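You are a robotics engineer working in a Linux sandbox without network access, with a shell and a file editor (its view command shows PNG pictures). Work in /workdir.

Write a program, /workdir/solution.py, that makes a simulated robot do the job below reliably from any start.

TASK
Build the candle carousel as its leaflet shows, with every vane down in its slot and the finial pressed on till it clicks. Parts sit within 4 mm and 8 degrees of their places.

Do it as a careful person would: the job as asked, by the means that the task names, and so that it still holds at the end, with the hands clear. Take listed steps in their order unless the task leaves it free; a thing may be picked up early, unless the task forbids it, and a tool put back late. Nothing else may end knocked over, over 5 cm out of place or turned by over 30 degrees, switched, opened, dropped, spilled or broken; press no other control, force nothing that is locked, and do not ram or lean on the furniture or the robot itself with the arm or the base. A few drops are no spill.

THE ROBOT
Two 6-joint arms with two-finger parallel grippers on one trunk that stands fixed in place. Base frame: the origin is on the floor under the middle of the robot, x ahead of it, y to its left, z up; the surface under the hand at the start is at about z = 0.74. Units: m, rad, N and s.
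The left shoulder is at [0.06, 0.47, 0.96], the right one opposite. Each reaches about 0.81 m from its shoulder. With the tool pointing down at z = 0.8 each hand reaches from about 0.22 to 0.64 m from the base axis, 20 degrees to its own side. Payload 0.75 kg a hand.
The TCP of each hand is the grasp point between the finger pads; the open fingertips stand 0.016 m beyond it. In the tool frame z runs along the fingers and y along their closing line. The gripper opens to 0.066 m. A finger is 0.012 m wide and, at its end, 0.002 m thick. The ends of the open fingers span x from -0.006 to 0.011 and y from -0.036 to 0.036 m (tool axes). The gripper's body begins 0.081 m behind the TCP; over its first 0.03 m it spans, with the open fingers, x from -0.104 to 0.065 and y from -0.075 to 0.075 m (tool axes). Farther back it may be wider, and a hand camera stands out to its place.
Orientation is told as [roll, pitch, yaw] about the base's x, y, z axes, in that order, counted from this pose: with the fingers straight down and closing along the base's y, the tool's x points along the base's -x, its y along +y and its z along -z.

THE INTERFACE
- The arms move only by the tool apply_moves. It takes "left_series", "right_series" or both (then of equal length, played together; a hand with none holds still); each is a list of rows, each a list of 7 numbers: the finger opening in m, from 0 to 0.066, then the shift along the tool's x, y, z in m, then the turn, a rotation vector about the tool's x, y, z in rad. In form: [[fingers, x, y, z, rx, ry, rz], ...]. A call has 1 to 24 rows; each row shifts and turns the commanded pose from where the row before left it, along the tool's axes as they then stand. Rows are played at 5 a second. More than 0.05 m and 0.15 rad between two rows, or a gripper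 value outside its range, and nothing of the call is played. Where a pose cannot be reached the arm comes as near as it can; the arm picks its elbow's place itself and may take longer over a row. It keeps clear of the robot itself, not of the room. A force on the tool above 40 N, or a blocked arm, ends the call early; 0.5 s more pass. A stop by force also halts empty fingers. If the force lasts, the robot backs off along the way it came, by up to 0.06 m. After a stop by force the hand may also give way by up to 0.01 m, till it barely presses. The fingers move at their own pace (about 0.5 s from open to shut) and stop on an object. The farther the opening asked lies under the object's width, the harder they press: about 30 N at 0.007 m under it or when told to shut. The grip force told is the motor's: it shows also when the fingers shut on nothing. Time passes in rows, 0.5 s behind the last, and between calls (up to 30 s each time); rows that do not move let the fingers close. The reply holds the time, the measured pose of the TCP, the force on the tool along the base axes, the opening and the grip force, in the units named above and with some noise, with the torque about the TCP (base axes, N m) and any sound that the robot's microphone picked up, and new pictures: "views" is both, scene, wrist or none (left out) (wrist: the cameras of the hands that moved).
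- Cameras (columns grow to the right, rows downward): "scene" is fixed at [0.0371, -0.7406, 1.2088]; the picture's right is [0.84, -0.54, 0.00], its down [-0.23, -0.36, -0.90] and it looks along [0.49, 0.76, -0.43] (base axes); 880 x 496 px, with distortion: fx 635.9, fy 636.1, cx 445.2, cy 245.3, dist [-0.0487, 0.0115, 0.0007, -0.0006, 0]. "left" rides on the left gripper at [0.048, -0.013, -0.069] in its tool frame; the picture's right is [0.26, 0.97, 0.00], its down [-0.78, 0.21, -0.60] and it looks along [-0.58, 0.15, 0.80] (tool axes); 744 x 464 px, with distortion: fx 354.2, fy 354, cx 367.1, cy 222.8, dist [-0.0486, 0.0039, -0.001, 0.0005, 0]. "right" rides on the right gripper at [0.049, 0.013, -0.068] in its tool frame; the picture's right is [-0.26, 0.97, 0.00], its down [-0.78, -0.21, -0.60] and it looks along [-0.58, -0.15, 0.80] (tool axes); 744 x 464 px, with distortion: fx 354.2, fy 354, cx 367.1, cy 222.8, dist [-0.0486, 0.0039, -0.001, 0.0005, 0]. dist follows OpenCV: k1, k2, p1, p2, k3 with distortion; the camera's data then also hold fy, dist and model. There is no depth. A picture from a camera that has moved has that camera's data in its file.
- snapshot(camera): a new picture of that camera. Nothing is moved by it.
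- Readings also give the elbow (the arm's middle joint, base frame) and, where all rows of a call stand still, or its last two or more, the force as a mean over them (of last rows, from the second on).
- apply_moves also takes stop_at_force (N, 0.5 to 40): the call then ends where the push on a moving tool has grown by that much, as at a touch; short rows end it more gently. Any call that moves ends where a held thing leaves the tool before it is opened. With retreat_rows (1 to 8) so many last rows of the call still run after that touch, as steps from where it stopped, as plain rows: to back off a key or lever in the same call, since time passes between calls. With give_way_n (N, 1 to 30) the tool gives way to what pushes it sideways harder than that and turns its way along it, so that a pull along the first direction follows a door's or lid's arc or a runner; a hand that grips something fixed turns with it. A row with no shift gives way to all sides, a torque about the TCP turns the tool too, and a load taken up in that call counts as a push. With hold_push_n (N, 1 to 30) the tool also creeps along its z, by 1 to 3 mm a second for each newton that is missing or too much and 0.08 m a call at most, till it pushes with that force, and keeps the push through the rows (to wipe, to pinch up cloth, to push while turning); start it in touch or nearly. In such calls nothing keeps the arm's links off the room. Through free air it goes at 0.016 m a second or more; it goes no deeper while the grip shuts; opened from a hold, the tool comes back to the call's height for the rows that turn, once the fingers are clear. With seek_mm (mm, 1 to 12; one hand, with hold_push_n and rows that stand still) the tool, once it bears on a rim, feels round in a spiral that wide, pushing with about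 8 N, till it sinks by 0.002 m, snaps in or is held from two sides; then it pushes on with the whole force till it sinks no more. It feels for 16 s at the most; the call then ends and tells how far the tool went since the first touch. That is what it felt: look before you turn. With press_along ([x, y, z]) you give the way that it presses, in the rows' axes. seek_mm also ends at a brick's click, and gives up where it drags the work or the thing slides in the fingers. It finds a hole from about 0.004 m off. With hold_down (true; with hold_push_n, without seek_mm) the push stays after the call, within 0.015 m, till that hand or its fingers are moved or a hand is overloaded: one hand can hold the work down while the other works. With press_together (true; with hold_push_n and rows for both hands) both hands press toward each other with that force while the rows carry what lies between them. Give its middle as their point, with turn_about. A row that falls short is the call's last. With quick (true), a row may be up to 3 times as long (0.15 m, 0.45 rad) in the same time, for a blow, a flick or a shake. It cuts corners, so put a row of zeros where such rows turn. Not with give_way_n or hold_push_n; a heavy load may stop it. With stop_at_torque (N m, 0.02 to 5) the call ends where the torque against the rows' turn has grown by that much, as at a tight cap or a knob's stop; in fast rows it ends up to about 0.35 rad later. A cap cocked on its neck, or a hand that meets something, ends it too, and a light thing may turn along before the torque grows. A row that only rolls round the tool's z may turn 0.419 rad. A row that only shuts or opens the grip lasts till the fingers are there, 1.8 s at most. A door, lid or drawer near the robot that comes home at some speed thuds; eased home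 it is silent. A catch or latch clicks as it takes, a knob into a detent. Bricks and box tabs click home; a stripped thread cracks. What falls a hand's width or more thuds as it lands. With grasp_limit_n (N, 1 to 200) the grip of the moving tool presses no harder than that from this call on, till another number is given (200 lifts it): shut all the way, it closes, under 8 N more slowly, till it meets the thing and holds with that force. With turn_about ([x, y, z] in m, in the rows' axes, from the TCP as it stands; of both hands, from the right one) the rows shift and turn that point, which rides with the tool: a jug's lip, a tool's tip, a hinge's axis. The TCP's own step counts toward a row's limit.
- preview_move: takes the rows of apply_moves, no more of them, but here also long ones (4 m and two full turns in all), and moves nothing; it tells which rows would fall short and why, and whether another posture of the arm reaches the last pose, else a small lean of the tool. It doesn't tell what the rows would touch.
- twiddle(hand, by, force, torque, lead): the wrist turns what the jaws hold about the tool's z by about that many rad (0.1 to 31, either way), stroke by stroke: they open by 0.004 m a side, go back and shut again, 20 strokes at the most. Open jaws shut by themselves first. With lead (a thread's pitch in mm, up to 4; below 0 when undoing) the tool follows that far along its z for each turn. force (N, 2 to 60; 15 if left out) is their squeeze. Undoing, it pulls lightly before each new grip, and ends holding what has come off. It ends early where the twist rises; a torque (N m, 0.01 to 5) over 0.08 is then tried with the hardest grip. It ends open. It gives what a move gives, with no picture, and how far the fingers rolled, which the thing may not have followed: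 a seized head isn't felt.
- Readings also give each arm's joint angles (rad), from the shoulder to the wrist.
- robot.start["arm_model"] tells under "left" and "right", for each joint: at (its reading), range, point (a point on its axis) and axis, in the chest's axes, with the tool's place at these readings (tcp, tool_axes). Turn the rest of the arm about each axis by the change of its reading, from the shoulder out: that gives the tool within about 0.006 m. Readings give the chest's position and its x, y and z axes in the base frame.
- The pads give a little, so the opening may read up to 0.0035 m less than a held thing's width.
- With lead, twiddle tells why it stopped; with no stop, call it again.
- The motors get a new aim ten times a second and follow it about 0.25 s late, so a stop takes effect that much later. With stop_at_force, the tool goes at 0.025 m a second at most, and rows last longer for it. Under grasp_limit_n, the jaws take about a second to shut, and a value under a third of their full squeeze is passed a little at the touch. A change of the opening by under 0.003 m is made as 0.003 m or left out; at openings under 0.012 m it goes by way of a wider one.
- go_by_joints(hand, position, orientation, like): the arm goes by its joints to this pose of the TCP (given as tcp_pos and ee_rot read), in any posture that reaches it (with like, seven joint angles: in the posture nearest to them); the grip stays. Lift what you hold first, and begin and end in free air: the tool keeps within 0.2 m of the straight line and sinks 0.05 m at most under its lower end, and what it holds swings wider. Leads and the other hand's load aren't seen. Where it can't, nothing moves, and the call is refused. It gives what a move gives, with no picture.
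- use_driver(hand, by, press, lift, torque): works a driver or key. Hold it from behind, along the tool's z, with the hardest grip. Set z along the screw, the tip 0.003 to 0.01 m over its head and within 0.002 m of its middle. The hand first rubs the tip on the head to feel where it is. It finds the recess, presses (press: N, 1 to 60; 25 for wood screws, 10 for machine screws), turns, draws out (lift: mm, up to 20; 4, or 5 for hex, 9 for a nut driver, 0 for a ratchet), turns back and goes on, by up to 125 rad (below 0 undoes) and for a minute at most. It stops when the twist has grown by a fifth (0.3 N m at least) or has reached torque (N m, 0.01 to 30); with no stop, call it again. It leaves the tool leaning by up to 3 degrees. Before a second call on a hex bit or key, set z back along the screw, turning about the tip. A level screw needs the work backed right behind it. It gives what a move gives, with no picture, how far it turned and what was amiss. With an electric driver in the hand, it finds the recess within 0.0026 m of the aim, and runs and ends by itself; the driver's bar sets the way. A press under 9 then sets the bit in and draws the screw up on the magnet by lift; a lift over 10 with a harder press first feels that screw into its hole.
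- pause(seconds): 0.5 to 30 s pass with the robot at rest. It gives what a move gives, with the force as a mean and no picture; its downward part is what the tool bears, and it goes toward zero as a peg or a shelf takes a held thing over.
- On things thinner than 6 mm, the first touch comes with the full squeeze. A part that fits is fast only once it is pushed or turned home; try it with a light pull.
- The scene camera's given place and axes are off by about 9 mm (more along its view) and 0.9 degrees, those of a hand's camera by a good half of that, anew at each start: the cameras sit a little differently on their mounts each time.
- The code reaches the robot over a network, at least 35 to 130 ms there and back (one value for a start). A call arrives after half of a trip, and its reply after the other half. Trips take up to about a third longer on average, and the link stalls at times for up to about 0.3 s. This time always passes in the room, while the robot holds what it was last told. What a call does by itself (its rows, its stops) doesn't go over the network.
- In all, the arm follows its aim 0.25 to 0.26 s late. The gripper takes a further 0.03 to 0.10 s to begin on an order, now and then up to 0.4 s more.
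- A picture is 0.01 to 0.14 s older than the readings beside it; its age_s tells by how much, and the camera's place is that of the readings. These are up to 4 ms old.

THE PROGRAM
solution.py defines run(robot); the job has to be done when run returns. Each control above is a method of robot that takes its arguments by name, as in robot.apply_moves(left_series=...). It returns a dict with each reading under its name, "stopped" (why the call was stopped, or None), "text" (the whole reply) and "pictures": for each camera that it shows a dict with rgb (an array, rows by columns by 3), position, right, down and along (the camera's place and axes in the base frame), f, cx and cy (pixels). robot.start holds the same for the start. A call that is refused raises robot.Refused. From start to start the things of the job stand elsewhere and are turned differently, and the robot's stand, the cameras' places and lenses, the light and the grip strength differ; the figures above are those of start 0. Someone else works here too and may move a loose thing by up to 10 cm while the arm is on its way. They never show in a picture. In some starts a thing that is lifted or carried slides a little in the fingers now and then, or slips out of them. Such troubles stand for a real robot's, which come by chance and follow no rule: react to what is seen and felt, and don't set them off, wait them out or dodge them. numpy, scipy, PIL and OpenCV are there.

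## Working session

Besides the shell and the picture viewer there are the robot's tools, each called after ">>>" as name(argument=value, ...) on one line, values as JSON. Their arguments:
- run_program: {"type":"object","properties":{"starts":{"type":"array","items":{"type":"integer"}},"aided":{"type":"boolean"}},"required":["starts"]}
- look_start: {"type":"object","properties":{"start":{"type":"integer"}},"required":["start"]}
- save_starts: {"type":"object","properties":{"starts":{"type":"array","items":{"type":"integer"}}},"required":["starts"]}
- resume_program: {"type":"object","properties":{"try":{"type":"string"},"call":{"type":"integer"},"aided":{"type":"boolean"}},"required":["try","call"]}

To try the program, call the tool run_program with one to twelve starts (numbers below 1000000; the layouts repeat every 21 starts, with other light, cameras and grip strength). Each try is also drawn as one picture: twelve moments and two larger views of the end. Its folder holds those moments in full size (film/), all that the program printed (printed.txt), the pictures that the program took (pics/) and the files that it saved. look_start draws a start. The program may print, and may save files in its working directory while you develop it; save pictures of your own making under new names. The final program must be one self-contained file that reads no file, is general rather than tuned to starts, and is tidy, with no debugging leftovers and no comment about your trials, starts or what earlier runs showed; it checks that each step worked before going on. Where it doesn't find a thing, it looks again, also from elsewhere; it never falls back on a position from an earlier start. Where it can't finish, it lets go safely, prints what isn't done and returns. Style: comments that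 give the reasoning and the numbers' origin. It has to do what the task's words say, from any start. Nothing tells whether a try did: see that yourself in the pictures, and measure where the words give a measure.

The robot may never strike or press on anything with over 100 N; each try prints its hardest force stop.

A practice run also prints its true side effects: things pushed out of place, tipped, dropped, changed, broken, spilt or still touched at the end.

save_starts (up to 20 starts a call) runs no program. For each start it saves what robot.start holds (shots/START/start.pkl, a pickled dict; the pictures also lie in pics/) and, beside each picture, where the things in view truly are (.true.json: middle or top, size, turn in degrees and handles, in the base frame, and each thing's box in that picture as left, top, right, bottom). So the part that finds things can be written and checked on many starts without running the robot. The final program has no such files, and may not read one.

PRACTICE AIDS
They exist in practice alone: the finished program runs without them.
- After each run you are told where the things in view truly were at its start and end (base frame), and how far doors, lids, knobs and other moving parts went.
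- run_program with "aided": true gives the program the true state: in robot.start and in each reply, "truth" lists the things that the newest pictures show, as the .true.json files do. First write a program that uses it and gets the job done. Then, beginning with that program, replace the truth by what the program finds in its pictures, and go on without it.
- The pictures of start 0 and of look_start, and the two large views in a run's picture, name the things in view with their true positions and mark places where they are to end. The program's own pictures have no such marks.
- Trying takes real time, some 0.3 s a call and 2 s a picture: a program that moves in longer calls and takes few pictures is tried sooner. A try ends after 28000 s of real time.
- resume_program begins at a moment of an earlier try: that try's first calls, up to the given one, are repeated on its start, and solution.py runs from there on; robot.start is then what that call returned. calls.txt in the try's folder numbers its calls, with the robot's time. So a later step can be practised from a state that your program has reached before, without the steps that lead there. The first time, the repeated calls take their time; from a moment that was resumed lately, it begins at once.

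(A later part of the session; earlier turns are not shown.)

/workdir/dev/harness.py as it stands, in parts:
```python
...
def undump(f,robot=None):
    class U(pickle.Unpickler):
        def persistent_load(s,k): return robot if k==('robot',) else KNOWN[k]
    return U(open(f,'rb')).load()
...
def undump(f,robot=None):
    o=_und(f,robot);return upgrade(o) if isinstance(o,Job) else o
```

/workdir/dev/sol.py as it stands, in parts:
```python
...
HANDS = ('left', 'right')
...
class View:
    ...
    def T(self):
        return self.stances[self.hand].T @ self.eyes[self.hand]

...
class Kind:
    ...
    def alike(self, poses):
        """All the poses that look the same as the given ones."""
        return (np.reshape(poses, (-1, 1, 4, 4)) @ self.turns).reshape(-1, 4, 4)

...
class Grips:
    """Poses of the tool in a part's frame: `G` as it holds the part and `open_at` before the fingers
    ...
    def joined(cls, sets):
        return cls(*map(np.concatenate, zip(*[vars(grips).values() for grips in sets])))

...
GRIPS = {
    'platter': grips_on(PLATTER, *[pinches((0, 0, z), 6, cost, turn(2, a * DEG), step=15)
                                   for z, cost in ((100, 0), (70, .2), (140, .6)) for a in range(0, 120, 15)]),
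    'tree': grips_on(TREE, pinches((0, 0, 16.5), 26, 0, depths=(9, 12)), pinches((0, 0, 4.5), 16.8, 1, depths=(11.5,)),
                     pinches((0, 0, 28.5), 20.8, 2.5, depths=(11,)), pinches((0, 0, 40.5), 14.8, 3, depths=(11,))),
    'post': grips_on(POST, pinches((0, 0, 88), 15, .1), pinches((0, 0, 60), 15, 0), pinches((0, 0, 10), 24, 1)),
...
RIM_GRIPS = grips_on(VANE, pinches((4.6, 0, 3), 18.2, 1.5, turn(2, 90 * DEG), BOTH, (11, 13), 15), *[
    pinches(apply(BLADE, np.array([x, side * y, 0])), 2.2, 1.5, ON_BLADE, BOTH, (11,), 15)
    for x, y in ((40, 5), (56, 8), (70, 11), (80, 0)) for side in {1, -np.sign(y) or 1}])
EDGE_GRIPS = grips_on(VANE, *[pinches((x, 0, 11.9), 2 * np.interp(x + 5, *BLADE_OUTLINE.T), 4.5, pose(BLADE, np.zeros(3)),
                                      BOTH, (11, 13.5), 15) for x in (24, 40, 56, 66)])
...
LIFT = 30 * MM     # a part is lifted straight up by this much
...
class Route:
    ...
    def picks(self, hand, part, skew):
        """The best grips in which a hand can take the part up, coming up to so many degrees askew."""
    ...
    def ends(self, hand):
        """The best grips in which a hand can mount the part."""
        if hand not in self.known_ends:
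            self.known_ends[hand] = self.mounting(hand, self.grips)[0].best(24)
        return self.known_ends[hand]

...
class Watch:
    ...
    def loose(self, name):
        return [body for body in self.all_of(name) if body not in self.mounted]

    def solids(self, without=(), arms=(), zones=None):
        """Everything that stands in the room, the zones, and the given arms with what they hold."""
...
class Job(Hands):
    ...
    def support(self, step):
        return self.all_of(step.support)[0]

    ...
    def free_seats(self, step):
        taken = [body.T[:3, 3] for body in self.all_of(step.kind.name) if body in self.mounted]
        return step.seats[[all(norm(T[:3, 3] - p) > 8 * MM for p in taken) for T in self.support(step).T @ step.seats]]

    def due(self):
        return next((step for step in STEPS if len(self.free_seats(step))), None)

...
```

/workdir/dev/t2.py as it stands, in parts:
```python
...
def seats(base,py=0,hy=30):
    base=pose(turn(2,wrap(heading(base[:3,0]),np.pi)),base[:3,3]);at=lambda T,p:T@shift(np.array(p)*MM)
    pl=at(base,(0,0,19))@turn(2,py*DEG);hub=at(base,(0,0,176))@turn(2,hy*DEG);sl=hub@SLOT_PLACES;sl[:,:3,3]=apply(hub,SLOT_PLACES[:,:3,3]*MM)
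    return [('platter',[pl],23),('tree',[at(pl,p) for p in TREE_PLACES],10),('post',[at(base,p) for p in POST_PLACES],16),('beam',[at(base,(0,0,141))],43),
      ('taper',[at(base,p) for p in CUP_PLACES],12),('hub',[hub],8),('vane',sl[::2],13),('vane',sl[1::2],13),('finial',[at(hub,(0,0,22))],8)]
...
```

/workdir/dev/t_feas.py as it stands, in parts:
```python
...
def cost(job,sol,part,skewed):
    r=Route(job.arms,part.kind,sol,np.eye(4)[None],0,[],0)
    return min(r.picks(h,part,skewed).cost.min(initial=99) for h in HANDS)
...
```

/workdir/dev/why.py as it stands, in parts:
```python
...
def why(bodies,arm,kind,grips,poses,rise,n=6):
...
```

```bash
cd /workdir; cat dev/harness.py; cat dev/sh.sh; dev/sh.sh 029_start58 715 965 | cut -c1-220 | head -150
```

```text
"""Development wrapper: logs, checkpoints, stored views."""
import os;os.environ['OMP_NUM_THREADS']=os.environ['OPENBLAS_NUM_THREADS']='1'
import sys,time,pickle,traceback,glob,io
sys.path.insert(0,'/workdir/dev')
import sol
from sol import *
np.set_printoptions(precision=1,suppress=True,linewidth=220)
KNOWN={('kind',n):k for n,k in KINDS.items()};KNOWN.update({('shape',n):k.shape for n,k in KINDS.items()})
for n_,sh_ in (('vane rack',Shape(Solid(ORANGE, box((-12, 12), (-90, 90), (0, 16)), 2))),('taper rack',Shape(Solid(ORANGE, box((-15, 15), (-95, 95), (0, 14)), 2)))):
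    KNOWN['shape',n_]=sh_;KNOWN['kind',n_]=Kind(n_,sh_,1,2,fixed=True)
IDS={id(v):k for k,v in KNOWN.items()}
class Rec:
    def __init__(s,robot,n=0): s._r=robot;s.start=robot.start;s.Refused=robot.Refused;s.n=n;s.t=robot.start.get('t',0);s.truth=None
    def __getattr__(s,k):
        def f(**kw):
            s.n+=1;r=getattr(s._r,k)(**kw);s.t=r.get('t',s.t)
            if r.get('truth'): s.truth=r['truth']
            t=r.get('text','');x=[l for l in t.splitlines() if any(w in l.lower() for w in('sound','heard','click','thud','short','left the tool'))]
            if r.get('stopped') or x: log('   !',k,r.get('stopped'),x)
            return r
        return f
class P(pickle.Pickler):
    def persistent_id(s,o): return ('robot',) if isinstance(o,Rec) else IDS.get(id(o))
def dump(o,f):
    with open(f,'wb') as h: P(h).dump(o)
def undump(f,robot=None):
    class U(pickle.Unpickler):
        def persistent_load(s,k): return robot if k==('robot',) else KNOWN[k]
    return U(open(f,'rb')).load()
def _gs(s):
    d={k:v for k,v in s.__dict__.items() if k!='smooth'};d['rgb']=cv2.imencode('.png',d['rgb'])[1];return d
def _ss(s,d):
    s.__dict__.update(d)
    if s.rgb.ndim<3: s.rgb=cv2.imdecode(s.rgb,1)
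View.__getstate__=_gs;View.__setstate__=_ss
R=None;LOG=None
def log(*a,show=False):
    global LOG
    if LOG is None: LOG=open('log.txt','w')
    print('%4d %4.0f'%(R.n,R.t) if R else '',*a,file=LOG,flush=True)
    if show: print('%d %.0f'%(R.n,R.t),*a,flush=True)
def mm(x): return np.r_[x[:3]*1e3,x[3:]/DEG]
def wrapm(cls,name):
    def deco(f):
        orig=getattr(cls,name);setattr(cls,name,lambda self,*a,**k:f(orig,self,*a,**k))
    return deco
STATE={'m':0}
@wrapm(Watch,'measure')
def _(orig,s,views,spreads,hand,*a,**k):
    b0={b:b.T for b in spreads};STATE['m']+=1;nm='m_%04d.pkl'%R.n
    P_=orig(s,views,spreads,hand,*a,**k)
    o=' '.join('%s %.2f/%d %s'%(b.kind.name,b.match,b.points,mm(between(T,b.T))) for b,T in b0.items())
    if len(b0)>1:
        X=[b.pose(s.rig.stances) for b in b0];o=o[:0]+' '.join('%s %.2f/%d d%.1f'%(b.kind.name,b.match,b.points,norm(between(T,b.T)[:3])*1e3) for b,T in b0.items())+' rel %s'%mm(between(X[1],X[0]))
    st=[mm(between(x.T,T))[:3] for x,T in P_.items() if isinstance(x,Stance) and x is not s.arms[hand].stance]
    log('   fit',hand[0],len(views),o,*st)
    dump((views,list(spreads),s.things,{x:T for x,T in P_.items() if isinstance(x,Stance)},b0,spreads),nm);return P_
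@wrapm(Rig,'settle')
def _(orig,s,hand,goal,point,*a,**k):
    n=R.n;r=orig(s,hand,goal,point,*a,**k);log('   settle',hand[0],R.n-n,'%.2f'%(r*1e3),(apply(s.tool(hand),point)-apply(goal,point))*1e3);return r
@wrapm(Rig,'sink')
def _(orig,s,hand,point,depth,**k):
    p=apply(s.tool(hand),point);orig(s,hand,point,depth,**k);log('   sink %.1f'%(depth*1e3),(apply(s.tool(hand),point)-p)*1e3,'F',np.array(s.reply[hand+'_ft_force']))
@wrapm(Rig,'straight')
def _(orig,s,hand,goal,*a,**k):
    orig(s,hand,goal,*a,**k);log('   straight',hand[0],(s.tool(hand)-goal)[:3,3]*1e3,'F',np.array(s.reply[hand+'_ft_force']),'o %.1f'%(s.reply[hand+'_opening']*1e3))
@wrapm(Rig,'fingers')
def _(orig,s,hand,o,**k):
    r=orig(s,hand,o,**k);log('   fingers',hand[0],'%.1f->%.1f'%(o*1e3,r*1e3),s.reply[hand+'_grasp_force']);return r
@wrapm(Hands,'pick')
def _(orig,s,part,hand,grip,T):
    log(' pick',part.kind.name,hand,part.T[:3,3]*1e3,'up',part.T[2,:3],'w %.1f cost %.1f tilt %.0f skew %.0f'%(grip.width[0]*1e3,grip.cost[0],np.arccos(-T[2,2])/DEG,norm(between(grip.G[0],grip.open_at[0])[3:])/DEG),'at',apply(grip.G[0],PADS)*1e3);return orig(s,part,hand,grip,T)
@wrapm(Hands,'hand_over')
def _(orig,s,part,T,held,taken):
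    checkpoint(s);log(' handover',part.hand,T[:3,3]*1e3,'w %.1f'%(taken.width[0]*1e3),'at',apply(taken.G[0],PADS)*1e3);return orig(s,part,T,held,taken)
@wrapm(Mounting,'run')
def _(orig,s):
    checkpoint(s.job);log(' mount',s.part.kind.name,s.hand,s.seat[:3,3]*1e3,'tilt %.0f'%(np.arccos(-s.tool_at(0)[2,2])/DEG));return orig(s)
@wrapm(Job,'confirm')
def _(orig,s,step,part,*a):
    seats=s.free_seats(step);r=orig(s,step,part,*a);T=inv(s.support(step).T)@part.T;log(' mounted' if r else ' NOT mounted',part.kind.name,mm(between(step.nearest(seats,T),T)),'%.2f'%part.match);return r
@wrapm(Job,'recover')
def _(orig,s,t):
    log(traceback.format_exc(limit=-3).replace('/workdir/dev/','')[-420:] if 0 else '',' TROUBLE',t,[f.name for f in traceback.extract_tb(t.__traceback__) if f.name not in('_','<lambda>')][1:]);checkpoint(s,'tr');STATE['t']=STATE.get('t',0)+1
    if STATE['t']>STATE.get('most',99): raise RuntimeError('enough')
    import contextlib
    with contextlib.redirect_stdout(io.StringIO()): return orig(s,t)
@wrapm(Hands,'put_down')
def _(orig,s,part):
    log(' put down',part.kind.name,part.hand);return orig(s,part)
@wrapm(Watch,'forget')
def _(orig,s,b):
    orig(s,b);log(' forget',b.kind.name,s.lost[-1].middle*1e3)
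@wrapm(Job,'bring')
def _(orig,s,*a):
    checkpoint(s);return orig(s,*a)
@wrapm(Watch,'detect')
def _(orig,s,views,P_,least):
    dump((views,s.things,P_,least),'d_%04d.pkl'%R.n);n=len(s.things);orig(s,views,P_,least);log(' detect',len(views),' '.join('%s %.2f'%(b.kind.name[:4],b.match)+(' %s up %.2f'%(b.T[:3,3]*1e3,b.T[2,2]) if n else '') for b in s.things[n:]),'missing',s.missing())
@wrapm(Rig,'press')
def _(orig,s,hand,goal,point,F):
    orig(s,hand,goal,point,F);log('   press',F,'F',np.array(s.reply[hand+'_ft_force']),(s.tool(hand)-goal)[:3,3]*1e3,'snaps',s.snaps)
@wrapm(Job,'inspect')
def _(orig,s):
    checkpoint(s);log(' inspect');return orig(s)
Rig.snaps=0
MOVES=[]
@wrapm(Rig,'follow')
def _(orig,s,paths,**k):
    pre={h:(s.arms[h].stance.q.copy(),s.arms[h].aim.copy(),{w:v.copy() for w,v in s.arms[h].learnt.items()},s.arms[h].aims(p-s.arms[h].offsets)) for h,p in paths.items()}
    orig(s,paths,**k)
    for h,p in paths.items():
        a=s.arms[h];q0,a0,L,(aims,way)=pre[h]
        MOVES.append(dict(n=R.n,h=h,q0=q0,a0=a0,L=L,aims=np.array(aims),way=way,path=p-a.offsets,q=a.stance.q,aim=a.aim,learn=k.get('learn',True),grip=a.grip))
def checkpoint(job,name='ck'):
    rp=job.rig.reply;job.rig.reply={k:v for k,v in rp.items() if k!='pictures' and k not in HANDS and k!='scene'};dump(job,name+'_%04d.pkl'%R.n);job.rig.reply=rp
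def start(robot):
    """-> job, resumed"""
    global R
    if robot.start.get('t',0)>1:
        run,n=open('/workdir/resume.txt').read().split();R=Rec(robot,int(n));job=undump('/workdir/runs/%s/ck_%04d.pkl'%(run,int(n)),R)
        log('resume; tcp diff',[(np.array(robot.start[h+'_tcp_pos'])-job.rig.reply[h+'_tcp_pos'])*1e3 for h in HANDS] if 'left_tcp_pos' in robot.start else '-');return job,True
    R=Rec(robot);return Job(R),False
def guarded(f):
    t=time.process_time()
    try: f()
    except Exception as e: log(traceback.format_exc(limit=-4));log('FAILED',repr(e),show=True)
    pickle.dump(MOVES,open('moves.pkl','wb'));log('cpu %.0f'%(time.process_time()-t),show=True)
def upgrade(job):
    """checkpoints from before context 10"""
    if not hasattr(job,'zones'):
        job.zones=surroundings(*job.mat,np.zeros((0,3)))[1];job.fetches=6*(len(job.mounted)==1)
    if not job.all_of('racks'):
        job.things=[b for b in job.things if 'rack' not in b.kind.name]+[Body(RACKS,upright(job.base.T),kind=KINDS['racks'])]
    if not hasattr(job,'losses'): job.losses=[(KINDS[[n for n,k in KINDS.items() if k.shape is b.shape][0]],b.middle) for b in job.lost]
    return job
_und=undump
def undump(f,robot=None):
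    o=_und(f,robot);return upgrade(o) if isinstance(o,Job) else o
#!/bin/bash
# RUN a b
awk -v a=$2 -v b=$3 '$1>=a && $1<=b' /workdir/runs/$1/log.txt | grep -v "${4:-zzzz}" | awk '{$2="";print}' | sed 's/\] \[[^]]*\]\( \[[^]]*\]\)*$/]/' | cut -c1-140 | awk '{k=$1; if(k==p && $2=="fit"){c++; if(c>1){last=$0; next}} else {if(last!="")print "  .."last; last=""; c=0}; p=k; print}'
716  fingers r 62.0->61.5 0.0
719  fit r 1 hub 0.95/137 [ 0.3 -2. 0.1 -0.2 -0. -0.2]
719  fit r 1 hub 0.95/137 [-0. -0. -0. -0. 0. 0.]
721  fit r 2 hub 0.95/373 [-0.1 -0.2 -0.1 -0.1 0. 0. ]
721  fit r 1 hub 0.95/236 [-0. -0. -0. -0. 0. -0.]
722  straight r [-0.6 -0.9 -0.7] F [-0.1 0. -2.2] o 61.5
724  settle r 2 0.71 [-0. 0.1 0.7]
725  fingers r 0.0->53.0 32.2
726  straight r [-1.7 -1.1 -1.6] F [ 0.9 2.1 -1.6] o 53.0
727  fit r 1 hub 0.93/223 [ 0.5 -0. 0.1 0. 0.1 0. ]
727  mount hub right [ 0. 0. 147.] tilt 38
732  fit r 2 hub 0.90/291 d0.0 platter 0.94/334 d3.3 rel [ -3.8 1.3 176.6 -0.4 -0. 29.5]
732  fit r 2 platter 0.95/335 [ 0.6 1.2 2.1 0.3 -0.3 0. ]
  ..732  fit r 2 hub 0.90/291 d0.0 platter 0.94/335 d2.4 rel [ -3.6 1.3 176.7 -0.4 0.3 29.6]
733  straight r [ 0.3 -0.3 0.8] F [-0.4 0.8 -1.9] o 53.0
734  settle r 1 0.48 [ 0.1 -0.4 -0.5]
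736  fit r 2 hub 0.89/318 d0.0 platter 0.95/308 d0.9 rel [ -0.5 0. 168.3 0.1 -0.8 29.3]
737  sink 9.3 [ 0.1 -0.2 -9.6] F [11. 10.9 1.7]
739  fit r 2 hub 0.87/327 d0.0 platter 0.96/298 d0.3 rel [ -1. -0. 158.6 0.8 -0.9 29.2]
740  straight r [0.1 0.3 0.6] F [ 0.6 0.2 -1.1] o 53.0
742  fit r 2 hub 0.88/364 d0.0 platter 0.96/277 d0.4 rel [ -0.5 -0.1 145.9 -0.7 -0.8 30. ]
743  fingers r 62.2->62.0 0.0
744  straight r [ 0.2 -0.8 -0. ] F [-1.7 -2.2 -1.3] o 62.0
746  fit r 2 platter 0.84/268 [-0.6 -0.2 2. 0.1 -0.3 0.4]
746  fit r 2 hub 0.56/389 d0.6 platter 0.78/276 d3.4 rel [ -1.8 0.1 145.2 -0.2 -0.4 29.8]
  ..746  fit r 2 hub 0.50/374 d0.9 platter 0.41/321 d5.3 rel [-13.3 4.8 144.6 -2.6 -3.6 27.6]
746  NOT mounted hub [ 9.1 -10.8 -2.4 3.4 2.8 -2.4] 0.50
746  forget hub [487.3 41.1 931. ]
746  TROUBLE the hub does not sit in its place ['bring', 'run']
757  fit l 4 platter 0.18/526 [ 0.7 1.9 -0. -1.3 1.7 -1.1]
757  fit l 4 platter 0.16/567 [ 0.6 1.3 4.1 -1. 2.3 -1.6]
  ..757  fit l 4 platter 0.16/547 [-1.8 -0.6 -0.7 -1.4 1.8 -3.7]
776  detect 12 missing ['hub']
809  detect 26 missing ['hub']
809  detect 26 missing ['hub']
963  detect 85 missing ['hub']
963  TROUBLE no platter is to be found ['bring', 'find_again']
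```

```bash
cd /workdir; cat dev/showm.py; ./py dev/showm.py 029_start58 742 746 757; grep -n " 757 \| 746 " runs/029_start58/log.txt | cut -c1-200 | head -60
```

```text
from harness import *
from tools import overlay,sheet
def loadm(run,n): return undump('/workdir/runs/%s/m_%04d.pkl'%(run,n))
if __name__=='__main__':
    run=sys.argv[1];ims=[];lab=[];full='f' in sys.argv
    for n in [int(a) for a in sys.argv[2:] if a.isdigit()]:
        views,bodies,things,T,b0,sp=loadm(run,n)
        if len(bodies)>1:
            P=[b.pose(views[0].stances) for b in bodies];print(n,mm(between(P[1],P[0])))
        for v in views:
            b=bodies[0];c=v.project(apply(b.pose(v.stances),np.array([[0,0,0.]])))[0].astype(int);c=np.clip(c,(150,110),(594,354))
            ims.append(overlay(v,bodies,T,1 if full else 2.3,box=[0,0,744,464] if full else [c[0]-150,c[1]-110,c[0]+150,c[1]+110],gain=1.4));lab.append('%d %s'%(n,v.hand))
    sheet(ims,2,labels=lab)
742 [ -0.49  -0.09 145.9   -0.66  -0.79  30.04]
746 [-13.25   4.8  144.55  -2.58  -3.61  27.6 ]
83: 288  757    settle r 1 0.21 [-0.  -0.2 -0.3]
84: 290  757    fit r 2 tree 0.57/135 d0.9 platter 0.83/603 d0.2 rel [-17.9  30.2  18.7   0.5  -0.2  30.3] [ 1.4 -3.2  3.7]
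85: 290  757    fit r 2 tree 0.90/141 d0.5 platter 0.82/611 d0.1 rel [-18.1  30.1  19.7   0.4  -0.5  27.5] [ 1.6 -3.4  3.9]
441: 746 1693    fit r 2 platter 0.84/268 [-0.6 -0.2  2.   0.1 -0.3  0.4] [1.2 1.6 0.5]
442: 746 1693    fit r 2 hub 0.56/389 d0.6 platter 0.78/276 d3.4 rel [ -1.8   0.1 145.2  -0.2  -0.4  29.8] [ 1.5 -1.3 -0.7]
443: 746 1693    fit r 2 hub 0.57/390 d0.2 platter 0.68/286 d2.0 rel [ -4.9   1.1 144.4  -0.6  -1.   29. ] [ 1.6 -1.3 -0.8]
444: 746 1693    fit r 2 hub 0.47/374 d1.4 platter 0.71/300 d4.1 rel [ -2.4   0.2 144.8  -0.1  -0.6  29.3] [ 4.5 -1.4 -6.4]
445: 746 1693    fit r 2 hub 0.50/374 d0.9 platter 0.41/321 d5.3 rel [-13.3   4.8 144.6  -2.6  -3.6  27.6] [ 4.1 -2.3 -7. ]
446: 746 1693  NOT mounted hub [  9.1 -10.8  -2.4   3.4   2.8  -2.4] 0.50
447: 746 1693  forget hub [487.3  41.1 931. ]
448: 746 1693   TROUBLE the hub does not sit in its place ['bring', 'run']
449: 757 1719    fit l 4 platter 0.18/526 [ 0.7  1.9 -0.  -1.3  1.7 -1.1] [0.8 0.3 0.2] [-0.2  0.2 -0.1] [ 0.6 -0.8  0.2]
450: 757 1719    fit l 4 platter 0.16/567 [ 0.6  1.3  4.1 -1.   2.3 -1.6] [0.9 0.3 0.2] [-0.   0.5  0. ] [ 0.1 -0.9  0.3]
451: 757 1719    fit l 4 platter 0.12/584 [ 1.4 -0.8  2.6 -1.9  1.4 -1. ] [0.4 0.1 0.1] [-0.   0.1  0. ] [ 0.4 -0.8 -0.1]
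452: 757 1719    fit l 4 platter 0.17/565 [ 3.  -1.3 -1.3 -1.4  1.1  0.4] [ 0.3  0.1 -0. ] [ 0.1 -0.1  0. ] [-0.1 -0.9 -0.2]
453: 757 1719    fit l 4 platter 0.18/574 [ 0.3  3.3 -1.2 -0.7 -1.5  1.6] [0.3 0.  0. ] [ 0.1 -0.   0. ] [-0.1 -0.8 -0.1]
454: 757 1719    fit l 4 platter 0.18/557 [ 1.6  3.  -1.4 -1.1 -1.5  6.2] [0.4 0.1 0. ] [-0.1  0.  -0. ] [ 0.  -0.9 -0.1]
455: 757 1719    fit l 4 platter 0.15/550 [ 0.1  0.3 -1.2 -2.3  0.2  9.8] [0.3 0.2 0.1] [-0.1  0.1 -0. ] [ 0.  -0.8 -0.1]
456: 757 1719    fit l 4 platter 0.16/547 [-1.8 -0.6 -0.7 -1.4  1.8 -3.7] [-0.2  0.1 -0.2] [-0.   0.1  0. ] [-0.4 -0.2 -0.1]
```

View /workdir/v/a.png

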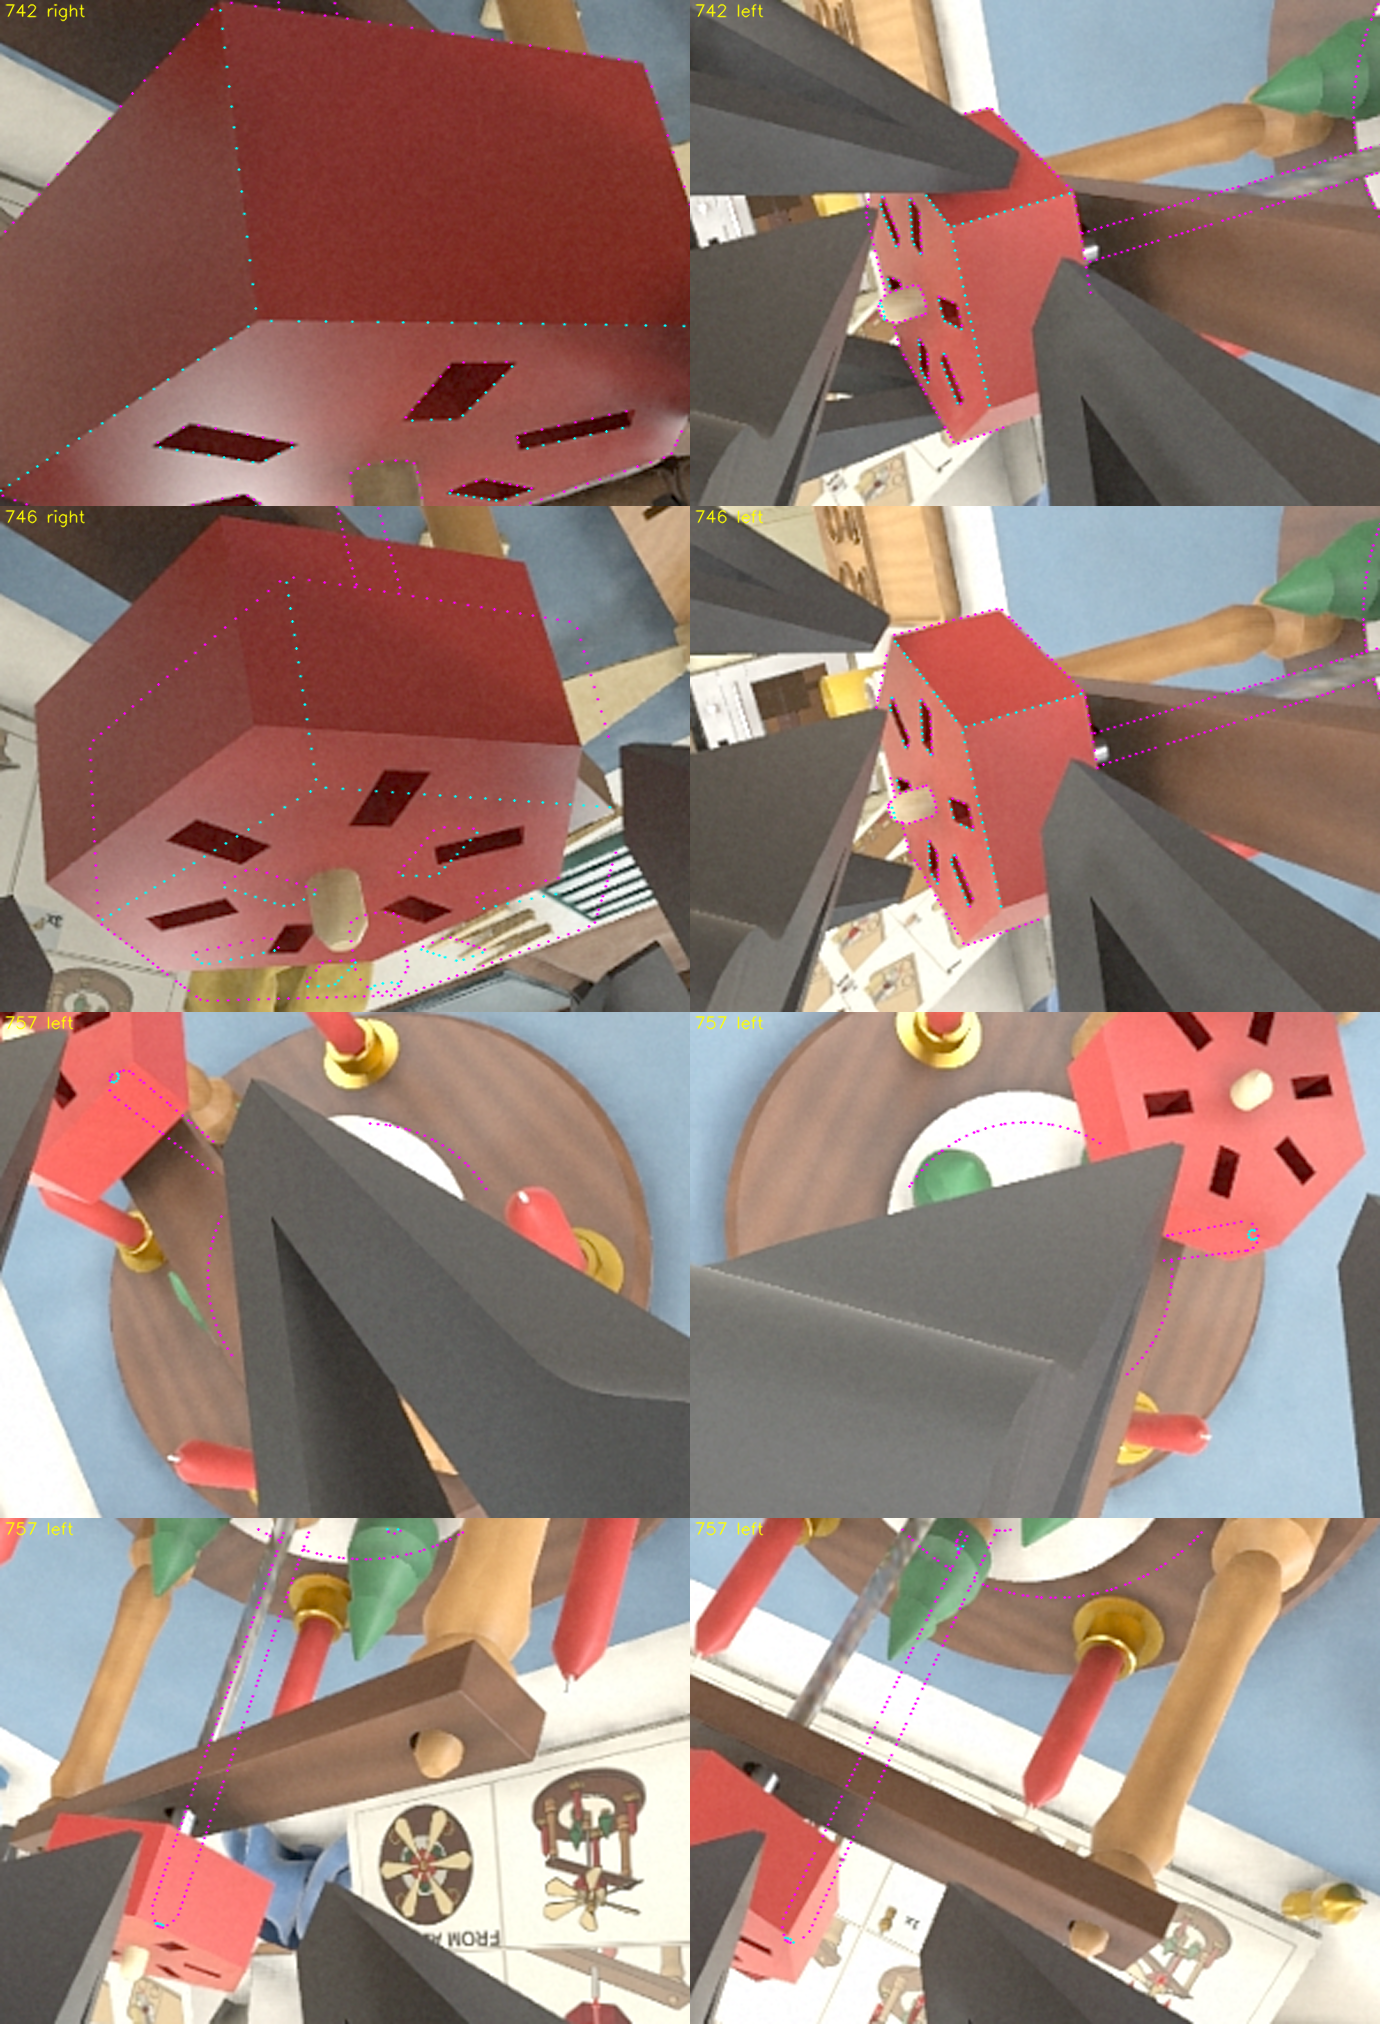

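```bash
cd /workdir; grep -h "cpu" runs/029_start*/log.txt | tr '\n' ';'; echo; dev/sh.sh 029_start61 1020 1295 | cut -c1-150 | head -90
```

```text
1288 2959 cpu 257; 959 2265 cpu 242;1773 4423 cpu 647;1093 2539 cpu 354;1549 3775 cpu 575;1118 2605 cpu 346;1238 2757 cpu 291;2867 7293 cpu 982; 941 2116 cpu 236; 943 2136 cpu 252;1918 4918 cpu 599;1104 2459 cpu 244;
1023  settle r 4 0.71 [-0.4 -0.1 0.5]
1024  fingers r 0.0->53.0 33.4
1025  straight r [-1.1 -0.3 -1.2] F [-8.6 -4.4 -3.2] o 53.0
1026  fit r 1 hub 0.95/220 [-0.3 0.4 0.5 -0. 0. -0. ]
1026  handover right [ 504.7 -131.8 873.7] w 54.0 at [ 0.8 -0.5 12.3]
1028  fingers l 66.0->66.0 0.0
1032  fit l 2 hub 0.96/330 [ 0. 0. -0. 0. -0. -0.]
1033  fingers l 66.0->66.0 0.0
1037  fit l 3 hub 0.97/471 [ 0. 0. -0. -0. -0. 0.]
1039  settle l 2 0.80 [-0.1 -0.5 0.5]
1040  straight l [-0.3 0.3 0. ] F [ 1.7 -2.4 -2.2] o 66.0
1040  settle l 0 0.50 [-0.4 0.3 0. ]
1041  fingers l 0.0->53.0 33.2
1042  fingers r 62.2->62.2 0.0
1043  straight r [-0.3 0.5 0.3] F [11.6 4.3 -0.5] o 62.2
1045  fit l 2 hub 0.94/333 [-0.3 0. -0.1 -0. 0. 0. ]
1045  mount hub left [ 0. 0. 147.] tilt 105
1053  fit l 2 hub 0.81/287 d0.0 platter 0.70/234 d1.5 rel [ -0.2 1.7 176.7 -0.7 0.2 27.6]
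1053  fit l 2 platter 0.76/185 [ 0.9 0.9 -1.3 0.1 -0.4 -0.2]
  ..1053  fit l 2 hub 0.81/289 d0.0 platter 0.68/224 d1.2 rel [ -0.5 0.7 177.1 -0.6 0.2 27.6]
1054  straight l [ 0.6 1.8 -2.5] F [-2.9 4.5 -2.2] o 53.0
1055  settle l 1 0.39 [-0.1 -0.3 0.2]
1057  fit l 2 hub 0.82/291 d0.0 platter 0.75/227 d1.0 rel [ -0.4 -1.9 168.7 0.7 -0.9 29.7]
1062  settle l 5 0.39 [ 0.4 0. -0.5]
1064  fit l 2 hub 0.83/289 d0.0 platter 0.72/225 d0.5 rel [ 0.5 -0.3 169.3 0.2 -0.2 30.5]
1065  sink 10.3 [ -0.7 0.4 -11.2] F [-3.2 4. -0.2]
1067  fit l 2 hub 0.82/291 d0.0 platter 0.72/195 d1.4 rel [ -1.2 -0.2 157.1 1.2 -0.8 30.4]
1068  straight l [0.8 0.5 0.3] F [ 3.5 -3.2 -3.7] o 53.0
1070  fit l 2 hub 0.77/248 d0.0 platter 0.82/170 d0.3 rel [ 0.3 0. 145.8 0.2 -1. 30.1]
1071  fingers l 62.2->62.2 0.1
1072  straight l [-0.1 -0.8 0.4] F [ 1.1 -3.3 -1.6] o 62.2
1074  fit l 2 platter 0.79/164 [-0.2 0.1 1. -0.4 -0.2 0.2]
1074  fit l 2 hub 0.90/278 d0.6 platter 0.78/165 d1.2 rel [ -0.1 0. 146. 0.1 -0.1 30. ]
  ..1074  fit l 2 hub 0.90/279 d0.0 platter 0.80/166 d0.3 rel [ -0.1 0. 145.7 0.2 -0.2 30. ]
1074  mounted hub [-0.1 -0.1 -1.3 0.3 0. 0. ] 0.90
1074  pick vane left [327.2 362.6 760.7] up [-0.1 -0.5 0.9] w 6.2 cost 1.0 tilt 31 skew 0 at [ 1.7 0. 12.3]
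1077  fingers l 14.2->53.0 33.1
1081  fit l 1 vane 0.32/145 [-0.7 -0.4 0. -0.5 -0. -0.4]
1081  fit l 1 vane 0.32/148 [-0. -0. 0. -0.1 0. -0. ]
1081  forget vane [367.6 361.1 758.9]
1081  TROUBLE the vane is not where it was ['bring', 'take', 'pick']
1099  detect 7 missing ['vane']
1129  forget vane [545.5 376.3 766.3]
1129  detect 20 vane 0.69 [650. 494.8 782.4] up 0.78 missing ['vane']
1129  detect 20 missing ['vane']
1156  ! apply_moves stopped in row 9 (left hand): the held thing left the tool; the commanded pose is now the measured one ['heard: thud, th
1274  forget vane [628.1 523.3 765.5]
1274  detect 75 vane 0.62 [682.9 555.7 771.5] up -0.97 missing ['vane']
1274  pick vane left [503.7 307. 763.3] up [-0. 0. 1.] w 6.2 cost 1.5 tilt 21 skew 0 at [ 1.7 0. 12.3]
1276  fingers l 14.2->14.3 0.0
1279  fit l 1 vane 1.00/112 [ 0.4 0. -0.7 -0.4 -0.1 -0.2]
1279  fit l 1 vane 0.99/111 [ 0. 0. -0. 0. -0. 0.]
1281  fit l 2 vane 0.96/193 [-0.4 -0.1 0.8 -0.2 0.2 -0. ]
1281  fit l 1 vane 0.89/83 [-0.1 -0.1 0.1 -0.2 0. -0. ]
  ..1281  fit l 2 racks 0.92/316 [ 0.4 0.5 -2. -0. -0.1 0.1]
1282  straight l [-0.2 -0.2 0.5] F [ 1.3 -0.4 -3.1] o 14.3
1282  settle l 0 0.54 [-0.2 -0.2 0.5]
1283  fingers l 0.0->5.8 32.9
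1284  straight l [ 0.2 -0.3 0.6] F [ 1.7 -1.4 -3.6] o 5.8
1285  fit l 1 vane 0.84/61 [ 0.2 -0.3 0.2 -0.6 0.2 0.3]
1285  mount vane left [17. 0. 22.] tilt 23
1291  fit l 2 vane 0.88/195 d1.4 hub 0.11/302 d1.6 rel [16.3 0.1 48.2 0.9 -0.8 1.5]
1291  fit l 2 hub 0.16/308 [-0.6 -1.2 1.8 -1.2 -0.3 -1.7]
  ..1291  fit l 2 vane 0.89/195 d0.4 hub 0.14/311 d1.5 rel [16.5 1. 45.3 1.6 -0.8 4.6]
1291  TROUBLE the hub is not to be seen clearly ['bring', 'run', 'approach', 'look']
1291  mount vane left [17. 0. 22.] tilt 22
```

```bash
cd /workdir; grep -h "fingers" runs/0{27,28,29}_start*/log.txt | awk '{split($5,a,"->"); if (a[1]>0 && (a[2]-a[1]>3.5 || a[1]-a[2]>3.5)) print}' | head -20; echo; dev/sh.sh 029_start55 100 260 "fit\|settle\|straight\|fingers\|sink" | cut -c1-170 | head -30;  dev/sh.sh 029_start55 1000 1440 "fit\|settle\|straight\|fingers\|sink" | cut -c1-170 | head -40; cat dev/why.py
```

```text
1077 2613    fingers l 14.2->53.0 33.1

177  detect 71 vane 0.89 [390.4 369. 753.7] up 0.12 missing []
177  pick vane left [658.4 108.3 745.3] up [ 0.2 -1. -0. ] w 2.2 cost 3.5 tilt 43 skew 17 at [ 69.7 -10.6 6.3]
184  forget vane [650.6 68.1 751.9]
184  TROUBLE the vane is not where it was ['bring', 'fetch_early', 'take', 'pick']
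205  detect 8 missing ['vane']
241  detect 21 missing ['vane']
241  detect 21 missing ['vane']
1099  mounted vane [ 0.3 -0.4 0.6 -1.1 3. -0.1] 0.81
1099  pick vane left [614.7 381.3 753.7] up [ 0.1 -1. 0.1] w 2.2 cost 1.6 tilt 40 skew 0 at [50.5 -0.8 11.5]
1113  handover left [392.4 -83.7 858.7] w 6.2 at [ 2.9 0. 10.1]
1135  handover right [385.5 -58.4 853.9] w 2.2 at [50.4 0.8 12.3]
1158  mount vane left [ 8.5 14.7 22. ] tilt 64
1183  mounted vane [ 0.4 -0.3 0.6 -0.4 2.8 0.1] 0.74
1183  pick vane left [390.7 368.8 753.5] up [ 0.1 -1. 0.1] w 2.2 cost 3.4 tilt 17 skew 19 at [ 70. -10.6 6.3]
1196  handover left [399.9 -97. 908.4] w 2.2 at [32.9 0.4 12.1]
1215  mount vane right [ 8.5 -14.7 22. ] tilt 76
1235  mounted vane [ 0.5 -0.3 0.9 0.2 3.3 0.3] 0.76
1236  detect 0 missing ['vane']
1409  detect 68 vane 0.72 [658.1 108.5 745.7] up 0.01 missing []
1422  TROUBLE no vane can be taken to its place ['bring']
1434  TROUBLE no vane can be taken to its place ['bring']
from harness import *
def why(bodies,arm,kind,grips,poses,rise,n=6):
    hand=arm.hand;T=(poses@grips.open_at[:,None]);each=np.repeat(np.arange(len(grips)),T.shape[1]);T=T.reshape(-1,4,4)
    steps=[(0,0),(0,1),(1,0),(.5,0),(0,.5)];Q=np.array([inverse(hand,shift(u*rise*EZ)@T@shift(-b*BACK_OFF*EZ)) for b,u in steps])
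    ok=np.nonzero((awkwardness(arm,Q).max(0)<NEVER)&(T[:,2,2]<.5))[0];G=np.full((len(ok),len(bodies),5),ROOMY)
    for j,b in enumerate(bodies):
        so=Solids([(b.shape,b.T)])
        for q,(bk,u) in zip(Q,steps):
            for k,(sh,TT,m) in enumerate(arm_parts(hand,q[ok],(grips.width if u else grips.opening)[each[ok]])):
                if len(ok): G[:,j,k]=np.minimum(G[:,j,k],so.gap(sh,TT,ROOMY+m)-m)
    o='   %s %s ik %d:'%(hand,kind.name,len(ok))
    for i in np.argsort(-G.min((1,2)))[:n]:
        j,k=np.unravel_index(G[i].argmin(),G[i].shape);b=bodies[j]
        o+='\n     [%.1f %s-%s w%.0f tilt%.0f at %s]'%(G[i,j,k]*1e3,'FFPUA'[k],b.kind.name if b.kind else 'S%d'%sum(x.kind is None for x in bodies[:j]),grips.width[each[ok[i]]]*1e3,np.arccos(-T[ok[i],2,2])/DEG,apply(grips.G[each[ok[i]]],PADS)*1e3)
    return o
```

```bash
cd /workdir; cat > dev/t_h.py <<'E'
from harness import *
import harness
from why import why
job=undump('/workdir/runs/029_start55/tr_1422.pkl')
p,=job.loose('vane');print(p.T[:3]*[1,1,1,1e3],job.base.T[:3,3]*1e3,len(job.shunned),job.fetches)
step=job.due();seats=job.free_seats(step);print(seats[:,:3,3]*1e3,(job.support(step).T@seats)[:,:3,3]*1e3)
route=job.route(step,job.support(step).T@seats,job.solids([p],zones=[]))
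for h in HANDS:
    print(h,'ends',route.ends(h).cost[:3],[route.picks(h,p,s).cost[:3] for s in (0,35,75)])
    bodies=[b for b in job.things+job.around if b is not p]
    print(why(bodies,job.arms[h],p.kind,Grips.joined([GRIPS['vane'],RIM_GRIPS,EDGE_GRIPS]),p.kind.alike(p.T),LIFT))
E
./py dev/t_h.py; sed -n 1,3p runs/029_start55/log.txt | cut -c1-400;  grep " detect" runs/029_start55/log.txt | head -4 | cut -c1-700; ./py dev/showm.py 029_start55 184 f
```

```text
[[ -0.3  -0.    0.9 658.1]
 [ -0.9  -0.2  -0.3 108.5]
 [  0.2  -1.    0.  745.7]] [486.7  75.3 749. ] 2 0
[[-17.   0.  22.]] [[473.1  83.  938.7]]
left ends [1.  1.2 1.2] [array([], dtype=float64), array([], dtype=float64), array([], dtype=float64)]
   left vane ik 6:
     [-11.3 A-vane w18 tilt32 at [ 4.6 -2.6  1.5]]
     [-15.1 A-post w18 tilt47 at [ 4.6 -2.1  0.9]]
     [-16.3 P-S1 w18 tilt47 at [ 4.6 -2.1  0.9]]
     [-20.8 P-S1 w18 tilt61 at [ 4.6 -1.5  0.4]]
     [-56.6 P-S1 w18 tilt61 at [ 4.6 -1.5  0.4]]
     [-93.2 P-S1 w18 tilt76 at [ 4.6 -0.8  0.1]]
right ends [1.  1.4 2.1] [array([], dtype=float64), array([], dtype=float64), array([], dtype=float64)]
   right vane ik 0:
  44  112  detect 20 base 0.84 missing ['racks', 'post', 'taper', 'platter', 'hub', 'beam', 'tree', 'finial', 'vane']
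  44  112  detect 20 post 0.88 [374.8 -95.  747.6] up 1.00 post 0.87 [ 374.2 -155.3  747.6] up 1.00 tape 0.99 [299.5 -94.1 748.1] up 1.00 tape 0.97 [ 298.8 -194.4  748.1] up 1.00 tape 0.97 [ 297.9 -244.3  748.1] up 1.00 tape 0.97 [ 299.1 -144.4  748.1] up 1.00 plat 0.91 [ 525.8 -224.   749.2] up 1.00 hub 0.96 [ 379.5 -256.4  747.6] up 1.00 beam 0.86 [311.4  76.9 747.9] up 1.00 tree 0.93 [ 583.2 -1
  44  112  detect 20 vane 0.82 [659.1 108.  745. ] up 0.00 missing ['vane']
  44  112  detect 20 base 0.84 missing ['racks', 'post', 'taper', 'platter', 'hub', 'beam', 'tree', 'finial', 'vane']
  44  112  detect 20 post 0.88 [374.8 -95.  747.6] up 1.00 post 0.87 [ 374.2 -155.3  747.6] up 1.00 tape 0.99 [299.5 -94.1 748.1] up 1.00 tape 0.97 [ 298.8 -194.4  748.1] up 1.00 tape 0.97 [ 297.9 -244.3  748.1] up 1.00 tape 0.97 [ 299.1 -144.4  748.1] up 1.00 plat 0.91 [ 525.8 -224.   749.2] up 1.00 hub 0.96 [ 379.5 -256.4  747.6] up 1.00 beam 0.86 [311.4  76.9 747.9] up 1.00 tree 0.93 [ 583.2 -133.2  748.1] up 1.00 tree 0.91 [468.5 -62.7 747.9] up 1.00 tree 0.91 [622.7 -75.5 748.2] up 1.00 fini 0.94 [673.2 245.9 747.5] up 0.09 vane 0.96 [304.9 326.8 764.9] up 1.00 vane 0.90 [426.  289.5 760.9] up 0.86 vane 0.89 [255.  153.7 752.4] up 0.81 vane 0.84 [614.7 381.3 754.1] up 0.15 missing ['van
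  44  112  detect 20 vane 0.82 [659.1 108.  745. ] up 0.00 missing ['vane']
 177  482  detect 71 vane 0.89 [390.4 369.  753.7] up 0.12 missing []
```

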